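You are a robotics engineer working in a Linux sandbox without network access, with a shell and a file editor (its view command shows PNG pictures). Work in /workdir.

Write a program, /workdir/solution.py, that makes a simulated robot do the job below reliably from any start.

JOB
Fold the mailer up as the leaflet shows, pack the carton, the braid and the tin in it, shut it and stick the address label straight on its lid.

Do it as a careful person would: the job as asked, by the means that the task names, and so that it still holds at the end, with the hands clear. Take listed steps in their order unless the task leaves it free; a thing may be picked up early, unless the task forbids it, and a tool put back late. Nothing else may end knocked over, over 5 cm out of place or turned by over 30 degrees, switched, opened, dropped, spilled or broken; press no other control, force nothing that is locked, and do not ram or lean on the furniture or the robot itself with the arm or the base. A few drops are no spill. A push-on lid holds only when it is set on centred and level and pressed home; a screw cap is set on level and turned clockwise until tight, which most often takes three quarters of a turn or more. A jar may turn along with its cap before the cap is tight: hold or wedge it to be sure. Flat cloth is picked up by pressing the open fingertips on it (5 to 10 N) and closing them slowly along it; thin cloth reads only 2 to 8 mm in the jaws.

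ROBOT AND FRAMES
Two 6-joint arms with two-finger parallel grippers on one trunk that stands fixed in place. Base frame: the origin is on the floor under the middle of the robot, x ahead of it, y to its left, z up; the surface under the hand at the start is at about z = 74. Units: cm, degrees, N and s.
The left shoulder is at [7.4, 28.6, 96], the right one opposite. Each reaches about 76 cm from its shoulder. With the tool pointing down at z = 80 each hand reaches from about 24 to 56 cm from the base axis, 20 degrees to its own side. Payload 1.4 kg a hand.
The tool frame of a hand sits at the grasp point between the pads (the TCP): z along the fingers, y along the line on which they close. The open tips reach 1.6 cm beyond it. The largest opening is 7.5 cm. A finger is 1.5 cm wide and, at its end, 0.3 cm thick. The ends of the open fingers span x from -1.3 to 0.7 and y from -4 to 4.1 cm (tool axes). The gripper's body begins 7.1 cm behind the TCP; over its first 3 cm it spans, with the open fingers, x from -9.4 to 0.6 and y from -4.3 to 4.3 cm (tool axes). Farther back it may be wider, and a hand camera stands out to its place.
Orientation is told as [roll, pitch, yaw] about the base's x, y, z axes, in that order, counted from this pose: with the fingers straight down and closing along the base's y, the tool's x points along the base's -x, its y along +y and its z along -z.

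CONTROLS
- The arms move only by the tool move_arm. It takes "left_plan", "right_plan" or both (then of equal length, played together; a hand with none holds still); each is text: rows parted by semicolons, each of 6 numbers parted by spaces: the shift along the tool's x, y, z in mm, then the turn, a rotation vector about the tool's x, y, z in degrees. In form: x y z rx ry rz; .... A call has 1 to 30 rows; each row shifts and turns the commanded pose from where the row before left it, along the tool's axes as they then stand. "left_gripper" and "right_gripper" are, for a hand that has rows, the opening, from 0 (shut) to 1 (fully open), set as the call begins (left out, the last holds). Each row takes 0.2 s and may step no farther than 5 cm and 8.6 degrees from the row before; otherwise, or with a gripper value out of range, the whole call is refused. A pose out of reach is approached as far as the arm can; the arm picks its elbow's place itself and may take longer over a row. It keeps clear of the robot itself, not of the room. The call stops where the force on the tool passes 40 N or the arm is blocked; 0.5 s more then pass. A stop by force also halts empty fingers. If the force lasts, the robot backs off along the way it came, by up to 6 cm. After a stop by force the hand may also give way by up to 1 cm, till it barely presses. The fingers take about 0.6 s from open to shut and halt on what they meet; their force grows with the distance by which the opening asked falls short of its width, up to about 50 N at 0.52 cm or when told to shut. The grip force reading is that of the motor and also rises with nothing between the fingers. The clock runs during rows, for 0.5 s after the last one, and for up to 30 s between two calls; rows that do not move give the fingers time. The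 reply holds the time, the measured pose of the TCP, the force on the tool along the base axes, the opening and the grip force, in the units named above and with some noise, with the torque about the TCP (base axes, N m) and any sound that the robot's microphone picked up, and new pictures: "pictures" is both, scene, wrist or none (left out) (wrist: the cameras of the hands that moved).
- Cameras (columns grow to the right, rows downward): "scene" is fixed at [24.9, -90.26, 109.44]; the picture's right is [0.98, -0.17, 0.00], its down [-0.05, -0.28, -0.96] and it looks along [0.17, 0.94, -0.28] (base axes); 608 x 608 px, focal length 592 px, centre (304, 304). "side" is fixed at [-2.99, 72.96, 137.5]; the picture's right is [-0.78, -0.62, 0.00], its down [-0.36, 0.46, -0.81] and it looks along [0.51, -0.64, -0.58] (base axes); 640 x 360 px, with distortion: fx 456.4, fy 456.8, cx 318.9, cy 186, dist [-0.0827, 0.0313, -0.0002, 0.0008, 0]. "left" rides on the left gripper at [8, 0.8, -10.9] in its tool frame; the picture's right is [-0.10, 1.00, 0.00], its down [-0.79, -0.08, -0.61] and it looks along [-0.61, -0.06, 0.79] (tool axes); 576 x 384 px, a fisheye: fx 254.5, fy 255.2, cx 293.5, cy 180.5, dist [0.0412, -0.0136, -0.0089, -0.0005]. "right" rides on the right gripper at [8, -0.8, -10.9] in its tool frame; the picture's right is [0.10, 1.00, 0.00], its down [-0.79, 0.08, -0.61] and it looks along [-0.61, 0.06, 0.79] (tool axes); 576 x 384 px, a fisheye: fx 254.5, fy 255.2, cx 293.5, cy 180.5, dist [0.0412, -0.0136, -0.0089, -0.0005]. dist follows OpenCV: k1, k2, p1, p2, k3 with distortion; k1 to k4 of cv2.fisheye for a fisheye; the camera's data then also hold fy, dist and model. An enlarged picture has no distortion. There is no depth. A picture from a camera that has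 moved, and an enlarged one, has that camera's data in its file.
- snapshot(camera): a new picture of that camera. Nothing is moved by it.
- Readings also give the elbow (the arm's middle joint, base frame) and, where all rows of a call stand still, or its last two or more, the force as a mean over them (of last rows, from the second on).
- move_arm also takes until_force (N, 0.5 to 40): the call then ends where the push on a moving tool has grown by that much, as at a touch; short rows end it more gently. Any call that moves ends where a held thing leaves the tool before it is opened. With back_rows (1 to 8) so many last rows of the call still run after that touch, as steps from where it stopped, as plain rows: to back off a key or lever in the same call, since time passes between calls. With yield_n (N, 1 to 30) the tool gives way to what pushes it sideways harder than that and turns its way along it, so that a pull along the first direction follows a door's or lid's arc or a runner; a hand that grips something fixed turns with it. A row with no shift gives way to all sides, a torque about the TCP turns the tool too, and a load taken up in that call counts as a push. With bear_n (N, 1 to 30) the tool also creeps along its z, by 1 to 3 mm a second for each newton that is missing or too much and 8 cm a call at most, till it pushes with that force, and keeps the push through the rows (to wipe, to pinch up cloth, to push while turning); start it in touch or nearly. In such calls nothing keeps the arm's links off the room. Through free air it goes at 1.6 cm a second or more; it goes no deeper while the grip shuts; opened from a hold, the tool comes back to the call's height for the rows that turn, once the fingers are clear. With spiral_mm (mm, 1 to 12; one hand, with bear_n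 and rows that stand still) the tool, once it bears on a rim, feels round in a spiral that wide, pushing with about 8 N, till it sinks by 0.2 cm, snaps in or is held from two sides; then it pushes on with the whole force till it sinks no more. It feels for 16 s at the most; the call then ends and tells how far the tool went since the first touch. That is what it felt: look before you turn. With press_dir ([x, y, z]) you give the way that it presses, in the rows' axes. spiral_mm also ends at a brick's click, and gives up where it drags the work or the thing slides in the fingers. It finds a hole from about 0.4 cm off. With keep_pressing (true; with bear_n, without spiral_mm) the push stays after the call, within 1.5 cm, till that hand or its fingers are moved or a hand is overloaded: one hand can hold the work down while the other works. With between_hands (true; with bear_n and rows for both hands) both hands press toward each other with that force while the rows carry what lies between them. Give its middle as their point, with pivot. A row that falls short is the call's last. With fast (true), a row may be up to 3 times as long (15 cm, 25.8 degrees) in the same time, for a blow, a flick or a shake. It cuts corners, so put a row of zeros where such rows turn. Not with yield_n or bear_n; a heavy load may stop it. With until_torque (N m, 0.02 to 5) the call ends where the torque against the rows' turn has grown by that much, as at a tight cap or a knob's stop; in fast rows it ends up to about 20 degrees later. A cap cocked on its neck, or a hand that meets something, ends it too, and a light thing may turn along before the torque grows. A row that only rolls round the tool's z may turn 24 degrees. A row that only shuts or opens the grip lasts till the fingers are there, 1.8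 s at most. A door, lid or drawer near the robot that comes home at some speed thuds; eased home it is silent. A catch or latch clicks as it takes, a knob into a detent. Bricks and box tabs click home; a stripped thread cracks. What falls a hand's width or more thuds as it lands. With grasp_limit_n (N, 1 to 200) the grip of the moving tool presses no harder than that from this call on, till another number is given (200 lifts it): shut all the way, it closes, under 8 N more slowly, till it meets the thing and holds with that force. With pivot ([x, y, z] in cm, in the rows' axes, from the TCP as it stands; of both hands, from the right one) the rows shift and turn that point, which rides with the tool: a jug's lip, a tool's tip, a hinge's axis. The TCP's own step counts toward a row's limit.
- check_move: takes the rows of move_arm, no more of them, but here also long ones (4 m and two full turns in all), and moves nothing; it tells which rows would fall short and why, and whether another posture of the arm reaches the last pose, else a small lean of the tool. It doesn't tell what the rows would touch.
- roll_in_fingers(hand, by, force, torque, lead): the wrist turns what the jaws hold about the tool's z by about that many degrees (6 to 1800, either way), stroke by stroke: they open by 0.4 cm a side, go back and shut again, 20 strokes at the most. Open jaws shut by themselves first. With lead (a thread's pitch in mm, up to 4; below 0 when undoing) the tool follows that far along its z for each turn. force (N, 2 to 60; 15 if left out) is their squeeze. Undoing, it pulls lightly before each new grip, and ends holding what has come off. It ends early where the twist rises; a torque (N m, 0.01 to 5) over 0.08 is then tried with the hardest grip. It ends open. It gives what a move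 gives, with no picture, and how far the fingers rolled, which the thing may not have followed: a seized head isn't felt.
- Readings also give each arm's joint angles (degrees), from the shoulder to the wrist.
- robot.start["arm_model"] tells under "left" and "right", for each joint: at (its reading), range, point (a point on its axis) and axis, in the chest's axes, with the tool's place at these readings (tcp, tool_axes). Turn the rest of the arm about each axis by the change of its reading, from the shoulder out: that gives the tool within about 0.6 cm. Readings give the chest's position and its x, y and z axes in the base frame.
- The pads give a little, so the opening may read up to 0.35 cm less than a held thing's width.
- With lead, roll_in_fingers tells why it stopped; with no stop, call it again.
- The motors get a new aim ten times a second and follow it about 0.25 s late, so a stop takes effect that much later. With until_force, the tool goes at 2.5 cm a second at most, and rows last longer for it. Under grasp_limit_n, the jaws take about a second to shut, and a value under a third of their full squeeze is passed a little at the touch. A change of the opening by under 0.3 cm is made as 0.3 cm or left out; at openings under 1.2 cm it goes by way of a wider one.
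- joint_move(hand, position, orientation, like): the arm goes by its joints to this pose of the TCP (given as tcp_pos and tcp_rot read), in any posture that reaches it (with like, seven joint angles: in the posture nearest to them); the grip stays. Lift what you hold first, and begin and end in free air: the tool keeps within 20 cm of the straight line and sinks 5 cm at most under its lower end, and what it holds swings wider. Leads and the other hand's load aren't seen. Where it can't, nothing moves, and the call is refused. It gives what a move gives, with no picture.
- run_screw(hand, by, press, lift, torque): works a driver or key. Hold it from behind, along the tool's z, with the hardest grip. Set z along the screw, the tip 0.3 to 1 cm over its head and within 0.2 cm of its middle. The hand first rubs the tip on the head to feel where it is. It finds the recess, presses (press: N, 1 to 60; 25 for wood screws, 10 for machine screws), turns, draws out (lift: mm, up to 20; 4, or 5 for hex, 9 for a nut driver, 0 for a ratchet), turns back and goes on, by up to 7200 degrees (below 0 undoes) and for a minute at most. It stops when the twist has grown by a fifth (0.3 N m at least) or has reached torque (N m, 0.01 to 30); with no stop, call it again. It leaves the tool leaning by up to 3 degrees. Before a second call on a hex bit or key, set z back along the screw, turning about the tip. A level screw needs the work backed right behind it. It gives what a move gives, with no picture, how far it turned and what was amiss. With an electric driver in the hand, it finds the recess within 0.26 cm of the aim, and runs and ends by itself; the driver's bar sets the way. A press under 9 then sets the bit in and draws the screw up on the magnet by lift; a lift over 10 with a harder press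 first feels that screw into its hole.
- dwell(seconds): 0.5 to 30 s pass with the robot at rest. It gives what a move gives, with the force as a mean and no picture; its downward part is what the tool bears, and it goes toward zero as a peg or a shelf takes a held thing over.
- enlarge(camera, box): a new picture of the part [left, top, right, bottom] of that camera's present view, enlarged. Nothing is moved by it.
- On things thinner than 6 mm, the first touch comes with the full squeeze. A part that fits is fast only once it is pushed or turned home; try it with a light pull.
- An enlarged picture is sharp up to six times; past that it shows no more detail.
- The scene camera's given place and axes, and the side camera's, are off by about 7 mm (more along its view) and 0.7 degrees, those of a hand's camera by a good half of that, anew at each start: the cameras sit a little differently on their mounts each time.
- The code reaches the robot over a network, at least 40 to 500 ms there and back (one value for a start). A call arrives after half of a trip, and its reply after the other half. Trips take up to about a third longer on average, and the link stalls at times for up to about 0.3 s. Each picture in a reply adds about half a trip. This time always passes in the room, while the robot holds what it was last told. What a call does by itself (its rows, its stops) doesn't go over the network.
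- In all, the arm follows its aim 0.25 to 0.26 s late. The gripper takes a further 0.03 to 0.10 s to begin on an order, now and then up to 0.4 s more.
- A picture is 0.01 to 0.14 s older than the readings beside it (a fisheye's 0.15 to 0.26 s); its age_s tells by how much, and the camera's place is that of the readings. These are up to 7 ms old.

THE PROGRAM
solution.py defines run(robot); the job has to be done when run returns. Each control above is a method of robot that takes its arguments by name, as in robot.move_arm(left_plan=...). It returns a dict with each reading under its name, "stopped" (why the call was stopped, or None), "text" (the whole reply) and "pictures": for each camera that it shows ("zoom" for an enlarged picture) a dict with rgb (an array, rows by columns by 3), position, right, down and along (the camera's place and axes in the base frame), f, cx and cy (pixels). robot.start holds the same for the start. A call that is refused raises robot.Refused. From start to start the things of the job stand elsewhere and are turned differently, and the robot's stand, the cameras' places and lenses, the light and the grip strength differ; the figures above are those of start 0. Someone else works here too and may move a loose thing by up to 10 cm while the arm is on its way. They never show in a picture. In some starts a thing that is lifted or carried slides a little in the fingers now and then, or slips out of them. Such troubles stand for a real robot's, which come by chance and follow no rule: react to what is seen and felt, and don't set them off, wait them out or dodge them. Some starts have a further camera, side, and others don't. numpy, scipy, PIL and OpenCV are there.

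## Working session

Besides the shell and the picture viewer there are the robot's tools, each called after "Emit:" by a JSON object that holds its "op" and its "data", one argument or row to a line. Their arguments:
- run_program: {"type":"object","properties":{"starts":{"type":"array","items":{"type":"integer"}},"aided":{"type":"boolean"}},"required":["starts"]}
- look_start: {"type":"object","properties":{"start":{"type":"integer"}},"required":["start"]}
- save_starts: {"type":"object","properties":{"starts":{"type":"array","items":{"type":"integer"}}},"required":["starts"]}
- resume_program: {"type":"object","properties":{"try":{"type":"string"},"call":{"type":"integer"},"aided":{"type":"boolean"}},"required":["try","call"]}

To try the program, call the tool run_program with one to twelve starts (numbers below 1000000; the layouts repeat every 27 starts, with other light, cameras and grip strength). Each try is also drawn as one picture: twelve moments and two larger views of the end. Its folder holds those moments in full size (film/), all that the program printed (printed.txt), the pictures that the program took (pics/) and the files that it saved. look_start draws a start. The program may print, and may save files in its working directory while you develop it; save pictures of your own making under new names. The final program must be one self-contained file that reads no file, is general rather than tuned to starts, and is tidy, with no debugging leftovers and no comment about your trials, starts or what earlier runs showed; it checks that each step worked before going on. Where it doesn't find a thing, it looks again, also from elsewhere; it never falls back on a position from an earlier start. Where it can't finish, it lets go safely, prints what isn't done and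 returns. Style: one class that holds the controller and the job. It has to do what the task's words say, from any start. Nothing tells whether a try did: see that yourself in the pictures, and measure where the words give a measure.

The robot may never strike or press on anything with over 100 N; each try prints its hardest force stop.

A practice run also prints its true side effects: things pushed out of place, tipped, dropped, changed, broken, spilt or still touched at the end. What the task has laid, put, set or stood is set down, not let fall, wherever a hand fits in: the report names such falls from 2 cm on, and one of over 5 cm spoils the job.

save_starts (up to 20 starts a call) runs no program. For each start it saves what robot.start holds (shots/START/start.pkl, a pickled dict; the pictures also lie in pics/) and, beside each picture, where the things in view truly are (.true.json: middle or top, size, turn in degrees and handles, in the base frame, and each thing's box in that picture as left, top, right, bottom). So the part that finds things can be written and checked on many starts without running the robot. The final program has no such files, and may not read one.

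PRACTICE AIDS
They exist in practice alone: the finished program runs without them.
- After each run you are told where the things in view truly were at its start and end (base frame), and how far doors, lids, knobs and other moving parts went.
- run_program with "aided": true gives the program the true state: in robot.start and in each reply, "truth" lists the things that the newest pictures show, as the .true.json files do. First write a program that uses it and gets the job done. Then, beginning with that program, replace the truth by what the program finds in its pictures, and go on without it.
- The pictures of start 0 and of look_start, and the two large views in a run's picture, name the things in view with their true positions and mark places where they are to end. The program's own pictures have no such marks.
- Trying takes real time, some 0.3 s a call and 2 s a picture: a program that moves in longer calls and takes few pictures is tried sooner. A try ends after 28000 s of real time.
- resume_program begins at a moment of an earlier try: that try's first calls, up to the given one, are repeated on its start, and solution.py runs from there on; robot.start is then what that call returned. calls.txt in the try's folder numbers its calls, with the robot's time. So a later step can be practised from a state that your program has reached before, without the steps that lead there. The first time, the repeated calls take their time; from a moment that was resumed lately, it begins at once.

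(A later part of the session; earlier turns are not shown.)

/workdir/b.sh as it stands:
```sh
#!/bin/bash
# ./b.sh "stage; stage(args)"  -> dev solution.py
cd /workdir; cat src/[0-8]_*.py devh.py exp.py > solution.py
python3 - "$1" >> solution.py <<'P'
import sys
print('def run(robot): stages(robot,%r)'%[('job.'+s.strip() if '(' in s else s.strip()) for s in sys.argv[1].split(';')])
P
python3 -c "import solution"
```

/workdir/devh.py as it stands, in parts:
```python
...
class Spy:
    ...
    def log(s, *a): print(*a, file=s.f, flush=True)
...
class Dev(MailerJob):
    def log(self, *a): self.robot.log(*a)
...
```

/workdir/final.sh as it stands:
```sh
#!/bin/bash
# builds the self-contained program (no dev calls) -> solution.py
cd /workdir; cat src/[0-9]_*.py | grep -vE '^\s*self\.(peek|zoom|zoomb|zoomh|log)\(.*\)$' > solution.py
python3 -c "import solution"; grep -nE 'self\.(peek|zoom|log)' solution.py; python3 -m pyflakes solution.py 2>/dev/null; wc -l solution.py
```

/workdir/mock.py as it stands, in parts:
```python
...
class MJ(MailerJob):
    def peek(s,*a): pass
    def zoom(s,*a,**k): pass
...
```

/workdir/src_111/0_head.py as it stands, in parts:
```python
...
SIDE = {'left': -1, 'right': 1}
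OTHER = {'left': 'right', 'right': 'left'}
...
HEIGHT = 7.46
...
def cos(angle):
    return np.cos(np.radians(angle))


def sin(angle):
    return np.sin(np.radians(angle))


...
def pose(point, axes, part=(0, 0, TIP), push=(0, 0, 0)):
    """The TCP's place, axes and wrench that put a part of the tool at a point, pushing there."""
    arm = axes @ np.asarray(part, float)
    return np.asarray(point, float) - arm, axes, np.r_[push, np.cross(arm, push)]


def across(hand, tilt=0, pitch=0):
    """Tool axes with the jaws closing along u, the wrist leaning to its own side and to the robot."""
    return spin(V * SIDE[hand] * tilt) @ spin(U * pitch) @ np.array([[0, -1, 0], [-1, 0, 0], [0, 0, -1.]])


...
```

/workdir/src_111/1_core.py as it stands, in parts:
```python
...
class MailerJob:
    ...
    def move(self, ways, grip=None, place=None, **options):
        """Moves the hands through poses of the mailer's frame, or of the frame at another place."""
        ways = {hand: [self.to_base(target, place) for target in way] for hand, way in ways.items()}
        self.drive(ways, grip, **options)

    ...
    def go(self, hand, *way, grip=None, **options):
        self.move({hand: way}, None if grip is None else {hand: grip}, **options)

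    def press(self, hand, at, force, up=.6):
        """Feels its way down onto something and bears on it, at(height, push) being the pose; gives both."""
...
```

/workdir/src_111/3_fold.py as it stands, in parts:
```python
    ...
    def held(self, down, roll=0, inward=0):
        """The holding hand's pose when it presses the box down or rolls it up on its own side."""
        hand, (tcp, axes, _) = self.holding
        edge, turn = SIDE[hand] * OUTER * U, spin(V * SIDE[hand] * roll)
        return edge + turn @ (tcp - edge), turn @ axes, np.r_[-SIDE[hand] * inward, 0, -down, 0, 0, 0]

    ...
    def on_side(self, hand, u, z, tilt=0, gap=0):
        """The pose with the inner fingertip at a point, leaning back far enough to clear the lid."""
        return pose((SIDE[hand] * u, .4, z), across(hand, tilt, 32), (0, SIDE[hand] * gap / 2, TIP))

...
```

```bash
cd /workdir; cat > exp.py <<'P'
def xtab(self, hand, tag):
    self.peek(hand); T=self.robot.truth
    a,b,c=[T.get(f'mailer {hand} {n}',{}).get('now',np.nan) for n in ('outer wall','wall top','inner wall')]
    r=self.reply
    self.log('##', self.robot.calls, tag, 'a %.1f b %.1f c %.1f tab %.3f z %.3f'%(a,b,c,-(7.31*cos(a)+.66*cos(a+b)+7.3*cos(a+b+c)),7.31*sin(a)+.66*sin(a+b)+7.3*sin(a+b+c)), 'clicks', self.clicks)
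def xseat(self, hand):
    gap = 5.4
    def palm(up, down=0, v=-4.4):
        return pose((SIDE[hand] * 9.2, v, HEIGHT + .35 + up), across(hand, 0, 41), (.6, 0, -7.1), -down * Z)
    self.move({hand: [self.on_side(hand, 5.4, 8.9, 20, 5.4)], OTHER[hand]: [self.held(12, 0, 2)]}, step=1)
    self.move({hand: [self.on_side(hand, 4.6, 7.5, 13, gap)], OTHER[hand]: [self.held(12)]}, step=1)
    self.go(hand, *[self.on_side(hand, *place, gap) for place in ((4.5, 5.5, 5), (4.3, 3, 0), (4.3, 1.6, 0))], step=1)
    self.go(hand, self.on_side(hand, 6.7, 1.5, 0, 2.8), grip=2.8, hold=1, step=.7)
    self.go(hand, self.on_side(hand, 8.8, 1.5), grip=0, hold=5, grasp_limit_n=30); self.xtab(hand,'pinch')
    self.go(hand, self.on_side(hand, 8.9, 1.5), self.on_side(hand, 8.9, 1.5), palm(1), grip=2, step=1); self.xtab(hand,'open')
    up, push = self.press(hand, palm, 18); self.xtab(hand,'palm'); self.zoom((9,-3,6),7)
    for limit in (18, 30):
        self.go(hand, palm(up, push), grip=0, hold=6, grasp_limit_n=limit); self.xtab(hand,'re %d'%limit)
        self.go(hand, palm(up + .1, push), grip=2, hold=2); self.xtab(hand,'open')
    up, push = self.press(hand, palm, 27, up+.3); self.xtab(hand,'palm 27 %.2f'%up)
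    for limit in (18, 30):
        self.go(hand, palm(up, push), grip=0, hold=6, grasp_limit_n=limit); self.xtab(hand,'re %d'%limit)
        self.go(hand, palm(up + .1, push), grip=2, hold=2); self.xtab(hand,'open')
    self.go(hand, palm(up+.6), palm(up+.6, 0, -3.4), step=.5); self.xtab(hand,'shifted')
    up, push = self.press(hand, lambda u,p: palm(u,p,-3.4), 18, up+.3); self.xtab(hand,'palm -3.4 %.2f'%up)
    for limit in (18, 30):
        self.go(hand, palm(up, push,-3.4), grip=0, hold=6, grasp_limit_n=limit); self.xtab(hand,'re %d'%limit)
        self.go(hand, palm(up + .1, push,-3.4), grip=2, hold=2); self.xtab(hand,'open')
Dev.xtab, Dev.xseat = xtab, xseat
P
./b.sh "$(sed 's/; lock_side.*//' stages1.txt); xseat('right')"
```

```text
(no output)
```

Emit:
{"op": "resume_program", "data": {
  "try": "104_start1038",
  "call": 150,
  "aided": true
}}

```text
start 1038: the program ran to its end; ended at 344 s after 52 calls; force stops 0; side effects: parcel left back ear is still touched; parcel right dust is still touched; parcel right roll is still touched; picture: runs/112_start1038/film.png
truly, at the start (base frame, cm): mailer middle [34.4, -2.3, 74.1], turned -75.0 degrees; carton middle [28.1, -40.4, 75.2], turned -91.0 degrees; mailer inside top [34.8, -2.2, 74.3], turned -75.0 degrees; braid middle [36.3, -41.0, 75.2], turned -98.0 degrees; tin middle [44.6, -41.6, 75.2], turned -86.0 degrees; address label middle [37.8, 32.8, 81.5], turned -59.0 degrees; mailer front wall middle [26.0, -4.7, 74.1], turned to -0.0 degrees (shut 90.0, open 0.0); mailer left front ear middle [23.1, 6.2, 74.1], turned to -0.0 degrees (shut 90.0, open 0.0); mailer left outer wall middle [31.0, 10.2, 74.1], turned to -0.0 degrees (shut 90.0, open 0.0); mailer left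 wall top middle [29.9, 14.0, 74.1], turned to 0.0 degrees (shut 90.0, open 0.0); mailer back wall middle [42.9, 0.0, 74.1], turned to -0.0 degrees (shut 90.0, open 0.0); mailer right front ear middle [29.0, -15.5, 74.1], turned to -0.0 degrees (shut 90.0, open 0.0); mailer left back ear middle [39.8, 10.8, 74.1], turned to 0.0 degrees (shut 90.0, open 0.0); mailer right outer wall middle [37.8, -14.9, 74.1], turned to -0.0 degrees (shut 90.0, open 0.0); mailer left inner wall middle [28.9, 17.8, 74.1], turned to 0.0 degrees (shut 90.0, open 0.0); mailer right back ear middle [45.7, -10.9, 74.1], turned to 0.0 degrees (shut 90.0, open 0.0)
truly, at the end (base frame, cm): mailer middle [40.1, 0.3, 74.1], turned -89.0 degrees; carton middle [28.1, -40.4, 75.2], turned -91.0 degrees; mailer inside top [40.5, 0.3, 74.3], turned -89.0 degrees; braid middle [36.3, -41.0, 75.2], turned -98.0 degrees; tin middle [44.6, -41.6, 75.2], turned -86.0 degrees; address label middle [37.8, 32.8, 81.5], turned -59.0 degrees; mailer left back ear middle [42.7, 9.3, 77.6], turned to 92.0 degrees (shut 90.0, open 0.0); mailer right back ear middle [43.1, -8.6, 77.6], turned to 89.5 degrees (shut 90.0, open 0.0); mailer right inner wall middle [40.3, -8.3, 77.8], turned to 85.6 degrees (shut 90.0, open 0.0); mailer right outer wall middle [40.3, -9.0, 77.8], turned to 89.6 degrees (shut 90.0, open 0.0); mailer right front ear middle [37.4, -8.8, 77.7], turned to 89.4 degrees (shut 90.0, open 0.0); mailer right wall top middle [40.3, -8.7, 81.4], turned to 93.8 degrees (shut 90.0, open 0.0); mailer left front ear middle [37.0, 9.0, 77.7], turned to 96.0 degrees (shut 90.0, open 0.0); mailer left outer wall middle [39.8, 13.3, 74.2], turned to 0.4 degrees (shut 90.0, open 0.0); mailer left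 lid wing middle [45.0, 11.3, 86.3], turned to 0.1 degrees (shut 90.0, open 0.0); mailer back wall middle [45.2, 0.4, 77.8], turned to 91.0 degrees (shut 90.0, open 0.0)
truly, parts that move: mailer front wall turns from 90 (shut) to 0 (open) degrees: -0 at the start, -0 to 148.4 on the way, 86.8 at the end; mailer left front ear turns from 90 (shut) to 0 (open) degrees: -0 at the start, -33.3 to 172 on the way, 96 at the end; mailer left outer wall turns from 90 (shut) to 0 (open) degrees: -0 at the start, -0 to 7.4 on the way, 0.4 at the end; mailer left wall top turns from 90 (shut) to 0 (open) degrees: 0 at the start, 0 to 0 on the way, 0 at the end; mailer back wall turns from 90 (shut) to 0 (open) degrees: -0 at the start, -0 to 91.1 on the way, 91 at the end; mailer right front ear turns from 90 (shut) to 0 (open) degrees: -0 at the start, -33.3 to 172 on the way, 89.4 at the end; mailer left back ear turns from 90 (shut) to 0 (open) degrees: 0 at the start, 0 to 172 on the way, 92 at the end; mailer right outer wall turns from 90 (shut) to 0 (open) degrees: -0 at the start, -0 to 90.4 on the way, 89.6 at the end
```

```bash
cd /workdir; ./final.sh; d=$(ls -d runs/* | tail -1); echo $d; grep -E '^##|ERR|HEARD|== press' $d/log.txt; ls $d/pics | grep zoom
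```

```text
1892 solution.py
runs/112_start1038
## 157 pinch a 90.0 b 69.9 c 110.1 tab 0.620 z 0.237 clicks 0
## 159 open a 89.9 b 69.5 c 109.3 tab 0.771 z 0.244 clicks 0
== press r 18 up 0.85 felt 14 in 3
## 163 palm a 89.9 b 70.1 c 108.6 tab 0.786 z 0.238 clicks 0
## 166 re 18 a 90.0 b 70.7 c 109.4 tab 0.610 z 0.228 clicks 0
## 168 open a 89.9 b 69.9 c 108.9 tab 0.772 z 0.240 clicks 0
## 170 re 30 a 90.0 b 74.6 c 105.6 tab 0.611 z 0.185 clicks 0
## 172 open a 89.6 b 82.0 c 97.4 tab 0.729 z 0.107 clicks 1
== press r 27 up 0.55 felt 24 in 5
## 178 palm 27 0.55 a 90.2 b 89.2 c 90.3 tab 0.724 z 0.017 clicks 1
## 180 re 18 a 90.3 b 92.3 c 88.1 tab 0.608 z -0.019 clicks 1
## 182 open a 89.6 b 92.1 c 87.3 tab 0.736 z -0.009 clicks 1
## 184 re 30 a 90.3 b 93.4 c 87.0 tab 0.608 z -0.032 clicks 1
## 186 open a 89.6 b 93.2 c 86.2 tab 0.736 z -0.021 clicks 1
## 188 shifted a 89.6 b 93.2 c 86.2 tab 0.736 z -0.021 clicks 1
== press r 18 up 0.57 felt 19 in 4
## 193 palm -3.4 0.57 a 89.7 b 93.2 c 86.2 tab 0.736 z -0.023 clicks 1
## 195 re 18 a 90.3 b 93.9 c 86.4 tab 0.620 z -0.038 clicks 1
## 197 open a 89.6 b 93.7 c 85.7 tab 0.735 z -0.027 clicks 1
## 199 re 30 a 90.3 b 94.0 c 86.4 tab 0.607 z -0.039 clicks 1
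## 201 open a 89.6 b 93.8 c 85.6 tab 0.735 z -0.028 clicks 1
198_zoom.json
198_zoom.png
```

```bash
cd /workdir && cat stages1.txt && wc -l src/*.py
```

```text
look_around; square_up; crease_back_ear('right'); crease_back_ear('left'); stand_front_wall; crease_front_ear('left'); crease_front_ear('right'); raise_back_wall; roll_side('right'); lock_side('right'); change_hands; roll_side('left'); lock_side('left'); pack; make_room_for_lid; crease_wings; fold_tuck; shut_lid; stick_label
   570 src/0_head.py
   430 src/1_core.py
   127 src/2_drag.py
   322 src/3_fold.py
   158 src/4_pack.py
   119 src/5_lid.py
   138 src/6_label.py
    46 src/7_job.py
     4 src/9_tail.py
  1914 total
```

```bash
cd /workdir && cat src/3_fold.py
```

```text
    # ------------------------------------------------------------ folding the box

    def measure(self, hands, name, candidates):
        """Looks at one crease and gives its angle."""
        views = [self.view(hand) for hand in hands]
        for _ in range(2):
            self.angles[name] = likeliest(views, self.place, self.angles, name, candidates)
            self.find_mailer(views, [name])
        return self.angles[name]

    def astray(self, hand):
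        """How far the hand is from where it was sent."""
        return np.linalg.norm(self.where(hand)[0] - self.aim[hand][0])

    def bite(self, hand, at, edge, gap, force=12):
        """Catches a flat flap's edge with a finger pad and bends it up far enough to stay off the table."""
        self.go(hand, at(0, edge + .45, 8, up=9), grip=gap)
        self.go(hand, at(0, edge + .45, 8, up=1.2))
        up, push = self.press(hand, lambda up, push: at(0, edge + .45, 8, up=up, down=push), 18)
        self.work(hand, at(0, edge, 8, inward=force, down=.75 * push, up=up), step=.3, hold=1)
        self.work(hand, at(0, edge, 8, inward=force, down=1, up=up),
                  *[at(a, edge, 8, inward=force, onward=3, up=up) for a in (10, 20, 30, 40)], step=.5)
        caught = self.astray(hand) < 2.2
        self.log('== bite', caught)
        self.work(hand, at(40, edge, 8, inward=3, onward=3), at(36, edge + 1.2, 8), at(15, edge + 1.2, 15))
        if not caught:
            raise Blocked('the flap slipped off the finger')

    def fold_back_ear(self, hand):
        """Gets under a back ear and folds it right over, while the other hand holds the blank down."""
        g, v, edge, gap = SIDE[hand], 7.5, 4.65, 4.5

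        def path(pitch):
            return arc((g * EAR, v, 0), g * U, across(hand, 0, pitch), gap, tip_for(pitch)[0])

        def corners(pitch):
            return [path(pitch)(0, edge, 8), path(pitch)(0, edge, 8, up=9), path(pitch)(90, edge, 28)]

        at = path(self.least_pitch(hand, corners, range(5, 41, 5)))
        self.pin(OTHER[hand], -g * 2.5, v)
        if self.angles.get(f'{hand} back ear', 0) < 12:
            self.bite(hand, at, edge, gap)
        else:
            self.go(hand, at(15, edge + 1.2, 20, up=8), at(15, edge + 1.2, 20), grip=gap)
        self.go(hand, at(4, edge + .7, 28), at(7, edge - .4, 28), *[at(a, edge - .8, 28) for a in (20, 35, 50)],
                *[at(a, edge - 1.1, 28 + (a - 65) / 12, up=.15) for a in range(65, 166, 20)],
                at(180, edge - 1.1, 37, down=3, up=.6), step=1, hold=2)
        self.peek(hand)
        self.go(hand, *[at(a, edge - .5, 30, up=.3) for a in (150, 120, 90, 65)], at(65, edge + 4, 20), step=2)
        self.unpin()

    def crease_back_ear(self, hand):
        """Creases a back ear so that it springs back to stand upright."""
        for _ in range(8):
            self.keep_square()
            with self.warily():
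                self.fold_back_ear(hand)
            self.go(OTHER[hand], self.aside(OTHER[hand], 8, 2, 11))
            if self.measure(HANDS, f'{hand} back ear', range(0, 111, 5)) > 65:
                return
        raise Trouble(f'the {hand} back ear would not fold')

    def park(self, hand, axes, u=18, v=-3, z=14):
        self.go(hand, pose((SIDE[hand] * u, v, z), axes))

    def fold_front_wall(self):
        """Gets under the front wall and folds it well over toward the base, where it is kept for a while."""
        edge, gap = LID - WALL, 4.5
        first, at = (arc((u, -WALL, 0), -V, along('right', 30), gap, .7) for u in (3, 6))
        self.drive({'right': self.swing('right', pose((18, -3, 14), across('right', 10)))})
        self.park('right', along('right'), v=-9)
        if self.angles.get('front', 0) < 25:
            self.pin('left', 1.5, 0, 30)
            self.bite('right', first, edge, gap, 15)
            self.unpin(3)
        else:
            self.go('right', at(15, edge + 1.2, 20, up=8), grip=gap)
        self.pin('left', -4, 2.5, 15, above=3)
        self.work('right', at(12, edge + 1.2, 20), at(6.5, edge + .7, 20), at(6.5, edge - .4, 20),
                  *[at(a, edge - .9, 20, onward=4) for a in (14, 22, 35, 50, 70, 85, 100)],
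                  *[at(a, edge - 1.2, 20 + (a - 100) / 4, onward=push) for a, push in ((115, 4), (130, 6), (145, 10))],
                  step=1, hold=1)
        self.robot.dwell(seconds=20)
        self.peek('right')
        self.work('right', *[at(a, edge - 1, 20 + max(0, a - 100) / 4) for a in range(130, 54, -15)],
                  at(55, edge + 2.5, 10, up=4), step=2)
        self.unpin()

    def stand_front_wall(self):
        """Creases the front wall so that it springs back to stand nearly upright."""
        for _ in range(8):
            self.keep_square()
            with self.warily():
                self.fold_front_wall()
            if self.measure(HANDS, 'front', range(0, 91, 5)) > 60:
                self.park('left', across('left', 15))
                self.park('left', along('left', 22), 14, -8)
                return
        raise Trouble('the front wall would not fold')

    def on_front_wall(self, hand, u, z, push=(0, 0, 0)):
        """The pose in which the jaws straddle the front wall and hold it nearly upright."""
        turn = spin(U * 3)
        return pose(turn @ (SIDE[hand] * u, 0, z) - WALL * V, turn @ along(hand, 40), (-.6, 0, TIP), push)

    def fold_front_ear(self, hand):
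        """Sweeps a front ear inward and pinches it flat while the other hand holds the wall; tells if it was caught."""
        g, holder, gap, radius, turn = SIDE[hand], OTHER[hand], 4.8, 3.3, spin(U * 3)

        def at(angle, up=0):
            return pose(turn @ (g * (EAR + radius * cos(angle)), radius * sin(angle), 3) + (0, -WALL, up),
                        turn @ along(hand, np.interp(angle, (-35, 60), (22, 40))), (-.6, -g * gap / 2, TIP))

        hold, pinch = self.on_front_wall(holder, 3, 4.5), self.on_front_wall(hand, 5.8, 3)
        self.move({holder: [self.on_front_wall(holder, 3, 11)], hand: [lifted(at(-35, 8), -2 * V)]},
                  {holder: 4, hand: gap})
        self.go(holder, hold)
        self.go(holder, hold, grip=0, hold=4, grasp_limit_n=40)
        self.move({holder: [self.on_front_wall(holder, 3, 4.5, -7 * Z)], hand: [lifted(at(-35), -2 * V)]}, step=1.5)
        self.go(hand, *[at(a) for a in range(-30, 136, 15)], step=1)
        self.go(hand, pinch, grip=0, hold=4, step=.5, grasp_limit_n=25)
        self.listen(self.robot.dwell(seconds=1.5))
        caught = self.gap(hand) > .37
        self.log('== pinch', self.gap(hand))
        self.go(hand, pinch, *[at(a) for a in range(135, 59, -15)], at(60, 8), grip=gap, step=1.5)
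        self.go(holder, hold)
        self.go(holder, hold, hold, hold, self.on_front_wall(holder, 3, 11), grip=3)
        return caught

    def crease_front_ear(self, hand):
        """Creases a front ear so that it springs back square to the front wall."""
        name = f'{hand} front ear'
        for _ in range(3):
            with self.warily():
                if self.fold_front_ear(hand):
                    self.angles[name] = 94
            self.look(HANDS, ['front', name])
            if self.angles[name] > 60:
                return
        raise Trouble(f'the {name} would not fold')

    def on_back_ear(self, hand, angle, pitch, down=0, back=0):
        """The pose in which the jaws straddle a back ear while the back wall stands at this angle."""
        axes = across(hand, 0, pitch)
        return pose(spin(U * angle) @ (SIDE[hand] * EAR, 4.6, 2.8) + (0, WALL, CARD / 2) - back * axes[:, 2], axes,
                    (0, 0, 0), -down * Z)

    def take_by_ear(self, hand, angle, pitch):
        """Pinches a back ear while the back wall stands at this angle."""
        for gap in (3, 4.5, 6):
            self.go(hand, *[self.on_back_ear(hand, angle, pitch, back=back) for back in (7, 3)], grip=gap)
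            self.go(hand, self.on_back_ear(hand, angle, pitch), step=1)
            self.go(hand, self.on_back_ear(hand, angle, pitch), grip=0, hold=4, grasp_limit_n=200)
            if .08 < self.gap(hand) < .7:
                return
            self.go(hand, *[self.on_back_ear(hand, angle, pitch, back=back) for back in (0, 0, 0, 9)], grip=gap)
            self.angles['back'] = angle
            self.look([hand], [f'{hand} back ear'])
        raise Trouble(f'the {hand} back ear was missed')

    def raise_back_wall(self):
        """Turns the back wall upright by its ears, hand over hand; the left hand then keeps it there."""
        self.move({hand: [pose((g * 14, -4, 16), along(hand)), pose((g * 13, 0, 15), across(hand, 0, 10))]
                   for hand, g in SIDE.items()})
        for hand in HANDS * 4:
            angle = np.clip(self.angles.get('back', 0), 0, 88)
            until = min(angle + 36, 89)
            first = self.least_pitch(hand, lambda p: [self.on_back_ear(hand, angle, p, back=b) for b in (0, 6)],
                                     np.arange(45 - until + angle, 46, 3))
            self.take_by_ear(hand, angle, first)
            if self.holding:
                here = self.held(0)
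                self.go(OTHER[hand], here, here, here, lifted(here, -7 * here[1][:, 2]), grip=3)
            turning = [self.on_back_ear(hand, a, first + a - angle, 3) for a in np.linspace(angle, until, 5)]
            self.go(hand, *turning, step=1)
            self.holding, self.angles['back'] = (hand, turning[-1]), until - 3
            self.go(OTHER[hand], self.aside(OTHER[hand]))
            self.look([OTHER[hand]], ['back'])
            if hand == 'left' and self.angles['back'] > 84:
                self.hold(9)
                return
        raise Trouble('the back wall would not stand up')

    def held(self, down, roll=0, inward=0):
        """The holding hand's pose when it presses the box down or rolls it up on its own side."""
        hand, (tcp, axes, _) = self.holding
        edge, turn = SIDE[hand] * OUTER * U, spin(V * SIDE[hand] * roll)
        return edge + turn @ (tcp - edge), turn @ axes, np.r_[-SIDE[hand] * inward, 0, -down, 0, 0, 0]

    def hold(self, down, roll=0):
        self.go(self.holding[0], self.held(down, roll), step=1)

    def let_go(self, hand, *onward, gap=3):
        """Opens the jaws where they are, lifts them off the wall that they held and goes on."""
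        here = lifted(self.to_mailer(self.aim[hand]), 0)
        self.go(hand, here)
        self.go(hand, here, here, here, lifted(here, (0, -1.5, 8.5)), *onward, grip=gap, step=2.5)

    def on_side(self, hand, u, z, tilt=0, gap=0):
        """The pose with the inner fingertip at a point, leaning back far enough to clear the lid."""
        return pose((SIDE[hand] * u, .4, z), across(hand, tilt, 32), (0, SIDE[hand] * gap / 2, TIP))

    def round_side(self, hand, z, angle, radius, *rest):
        """The same, with the point given by its angle and radius from a crease of the outer wall."""
        return self.on_side(hand, OUTER + radius * cos(angle), z + radius * sin(angle), *rest)

    def roll_side(self, hand):
        """Gets under a side strip while the other hand tips the box, and stands it up against the ears."""
        holder, gap = OTHER[hand], 5.4

        def at(*place):
            return self.round_side(hand, *place)

        self.move({hand: [self.on_side(hand, 20, 13, 25), self.on_side(hand, 26, 8, 40)],
                   holder: [self.held(3), self.held(2, 8)]}, {hand: 0})
        self.go(hand, self.on_side(hand, 26, 2.6, 45), self.on_side(hand, 22.4, 2.6, 45), step=1.5)
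        self.move({hand: [at(0, 14, 13, 45)], holder: [self.held(3), self.held(12)]}, step=1)
        self.go(hand, *[at(0, a, 13, 45) for a in (22, 33, 45)], step=1.5)
        self.peek(hand)
        self.go(hand, at(0, 50, 12.8, 40, gap), grip=gap, step=1)
        self.go(hand, at(0, 65, 12.5, 38, gap), at(0, 80, 11.5, 35, gap), at(0, 87, 10.5, 35, gap), step=1.5)
        self.move({hand: [at(HEIGHT, *place, gap) for place in ((100, 3.1, 35), (120, 3.3, 32), (140, 3.7, 27))],
                   holder: [self.held(12, 0, push) for push in (3, 5, 4)]}, step=1)
        self.angles.update({f'{hand} outer': 90, f'{hand} top': 34, f'{hand} inner': 12})
        self.locate([self.view(hand)], ['lid'])

    def seat_tab(self, hand):
        """Rolls the inner wall down between the open jaws and pinches it until its tab is in the slot."""
        gap = 5.4

        def palm(up, down=0):
            return pose((SIDE[hand] * 9.2, -4.4, HEIGHT + .35 + up), across(hand, 0, 41), (.6, 0, -7.1), -down * Z)

        self.move({hand: [self.on_side(hand, 4.6, 7.5, 13, gap)], OTHER[hand]: [self.held(12)]}, step=1)
        self.go(hand, *[self.on_side(hand, *place, gap) for place in ((4.5, 5.5, 5), (4.3, 3, 0), (4.3, 1.6, 0))],
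                step=1)
        self.peek(hand)
        self.go(hand, self.on_side(hand, 6.7, 1.5, 0, 2.8), grip=2.8, hold=1, step=.7)
        self.go(hand, self.on_side(hand, 8.8, 1.5), grip=0, hold=5, grasp_limit_n=30)
        self.peek(hand)
        seated, clicks = self.gap(hand) < 1.3, self.clicks
        if seated:
            self.go(hand, self.on_side(hand, 8.9, 1.5), self.on_side(hand, 8.9, 1.5), palm(1), grip=2, step=1)
            up, push = self.press(hand, palm, 18)
            for limit in (18, 24, 30, 30):
                if self.clicks > clicks:
                    break
                self.go(hand, palm(up, push), grip=0, hold=6, grasp_limit_n=limit)
                self.go(hand, palm(up + .1, push), grip=2, hold=2)
        self.let_go(hand)
        return seated

    def press_side(self, hand):
        """Presses a rolled side wall home from above."""
        g = SIDE[hand]

        def top(up, down=0):
            return pose((g * 8.8, 0, HEIGHT + .15 + up), along(hand, 4, 8), push=-down * Z)

        self.go(hand, lifted(top(4), 2 * g * U), top(2), top(1.2), grip=0)
        up, _ = self.press(hand, top, 22, .3)
        self.go(hand, top(up), top(3), lifted(top(5), 4 * g * U), pose((g * 13, -1.5, 13), across(hand, 0, 25)))

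    def gather_side(self, hand):
        """Stands a side wall that has sprung back up again, with the open jaws round its top."""
        self.go(hand, self.on_side(hand, 17, 14, 45, OPENING), self.on_side(hand, 17, 9, 45, OPENING), grip=OPENING)
        self.move({hand: [self.on_side(hand, 4.4, 9.2, 45, OPENING)], OTHER[hand]: [self.held(12, 0, 4)]}, step=1.5)
        self.go(hand, self.on_side(hand, 5.1, 8.5, 35, 5.4), grip=5.4, step=.5)

    def stands_firm(self, hand):
        """Nudges a side wall, which makes it spring open unless it is locked, and looks at it."""
        self.gather_side(hand)
        self.let_go(hand, self.aside(hand), gap=OPENING)
        return likeliest([self.view(hand)], self.place, self.angles, f'{hand} outer', (30, 50, 70, 90)) == 90

    def lock_side(self, hand):
        """Rolls the inner wall in and presses it down until its tab clicks."""
        clicks = self.clicks
        self.move({hand: [self.on_side(hand, 5.4, 8.9, 20, 5.4)], OTHER[hand]: [self.held(12, 0, 2)]}, step=1)
        self.angles.update({f'{hand} {name}': 90 for name in ('outer', 'top', 'inner')})
        for attempt in range(8):
            try:
                if attempt:
                    self.gather_side(hand)
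                if self.seat_tab(hand) or self.clicks > clicks:
                    self.press_side(hand)
            except Blocked:
                self.hold(12)
                self.let_go(hand)
            if self.clicks > clicks:
                return
        if not self.stands_firm(hand):
            raise Trouble(f'the {hand} side wall would not lock')

    def take_by_side(self, hand):
        """Pinches a finished side wall."""
        grip = self.on_side(hand, 9, 3)
        self.go(hand, lifted(grip, (0, -1.5, 8)), grip=4)
        self.go(hand, grip, step=1.5)
        self.go(hand, grip, grip=0, hold=4, grasp_limit_n=200)
        if self.gap(hand) < .5:
            raise Trouble(f'the {hand} side wall was missed')
        self.holding = hand, grip

    def change_hands(self):
        """The right hand takes the box over and slides it to where the left strip has room."""
        self.take_by_side('right')
        self.let_go('left', self.aside('left'))
        self.angles.update(back=88, front=88)
        self.look(['left'], ['lid'])
        room = [u + 1j * v for u in range(-37, 13, 2) for v in range(-8, 7, 2)]
        self.shift_box(self.free_place(room, 38.5, 0))
        self.look(['left'], ['lid'])

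    def shift_box(self, goal):
        """Slides the box over the table with the right hand, which holds it; the left one keeps beside it."""
        places = np.linspace(self.place, goal, 5)
        self.drive({'right': [self.to_base(self.held(0), place) for place in places],
                    'left': [self.to_base(self.aside('left', place=place), place) for place in places]},
                   step=1.5, hold=2)
        self.place = np.array(goal, float)
```

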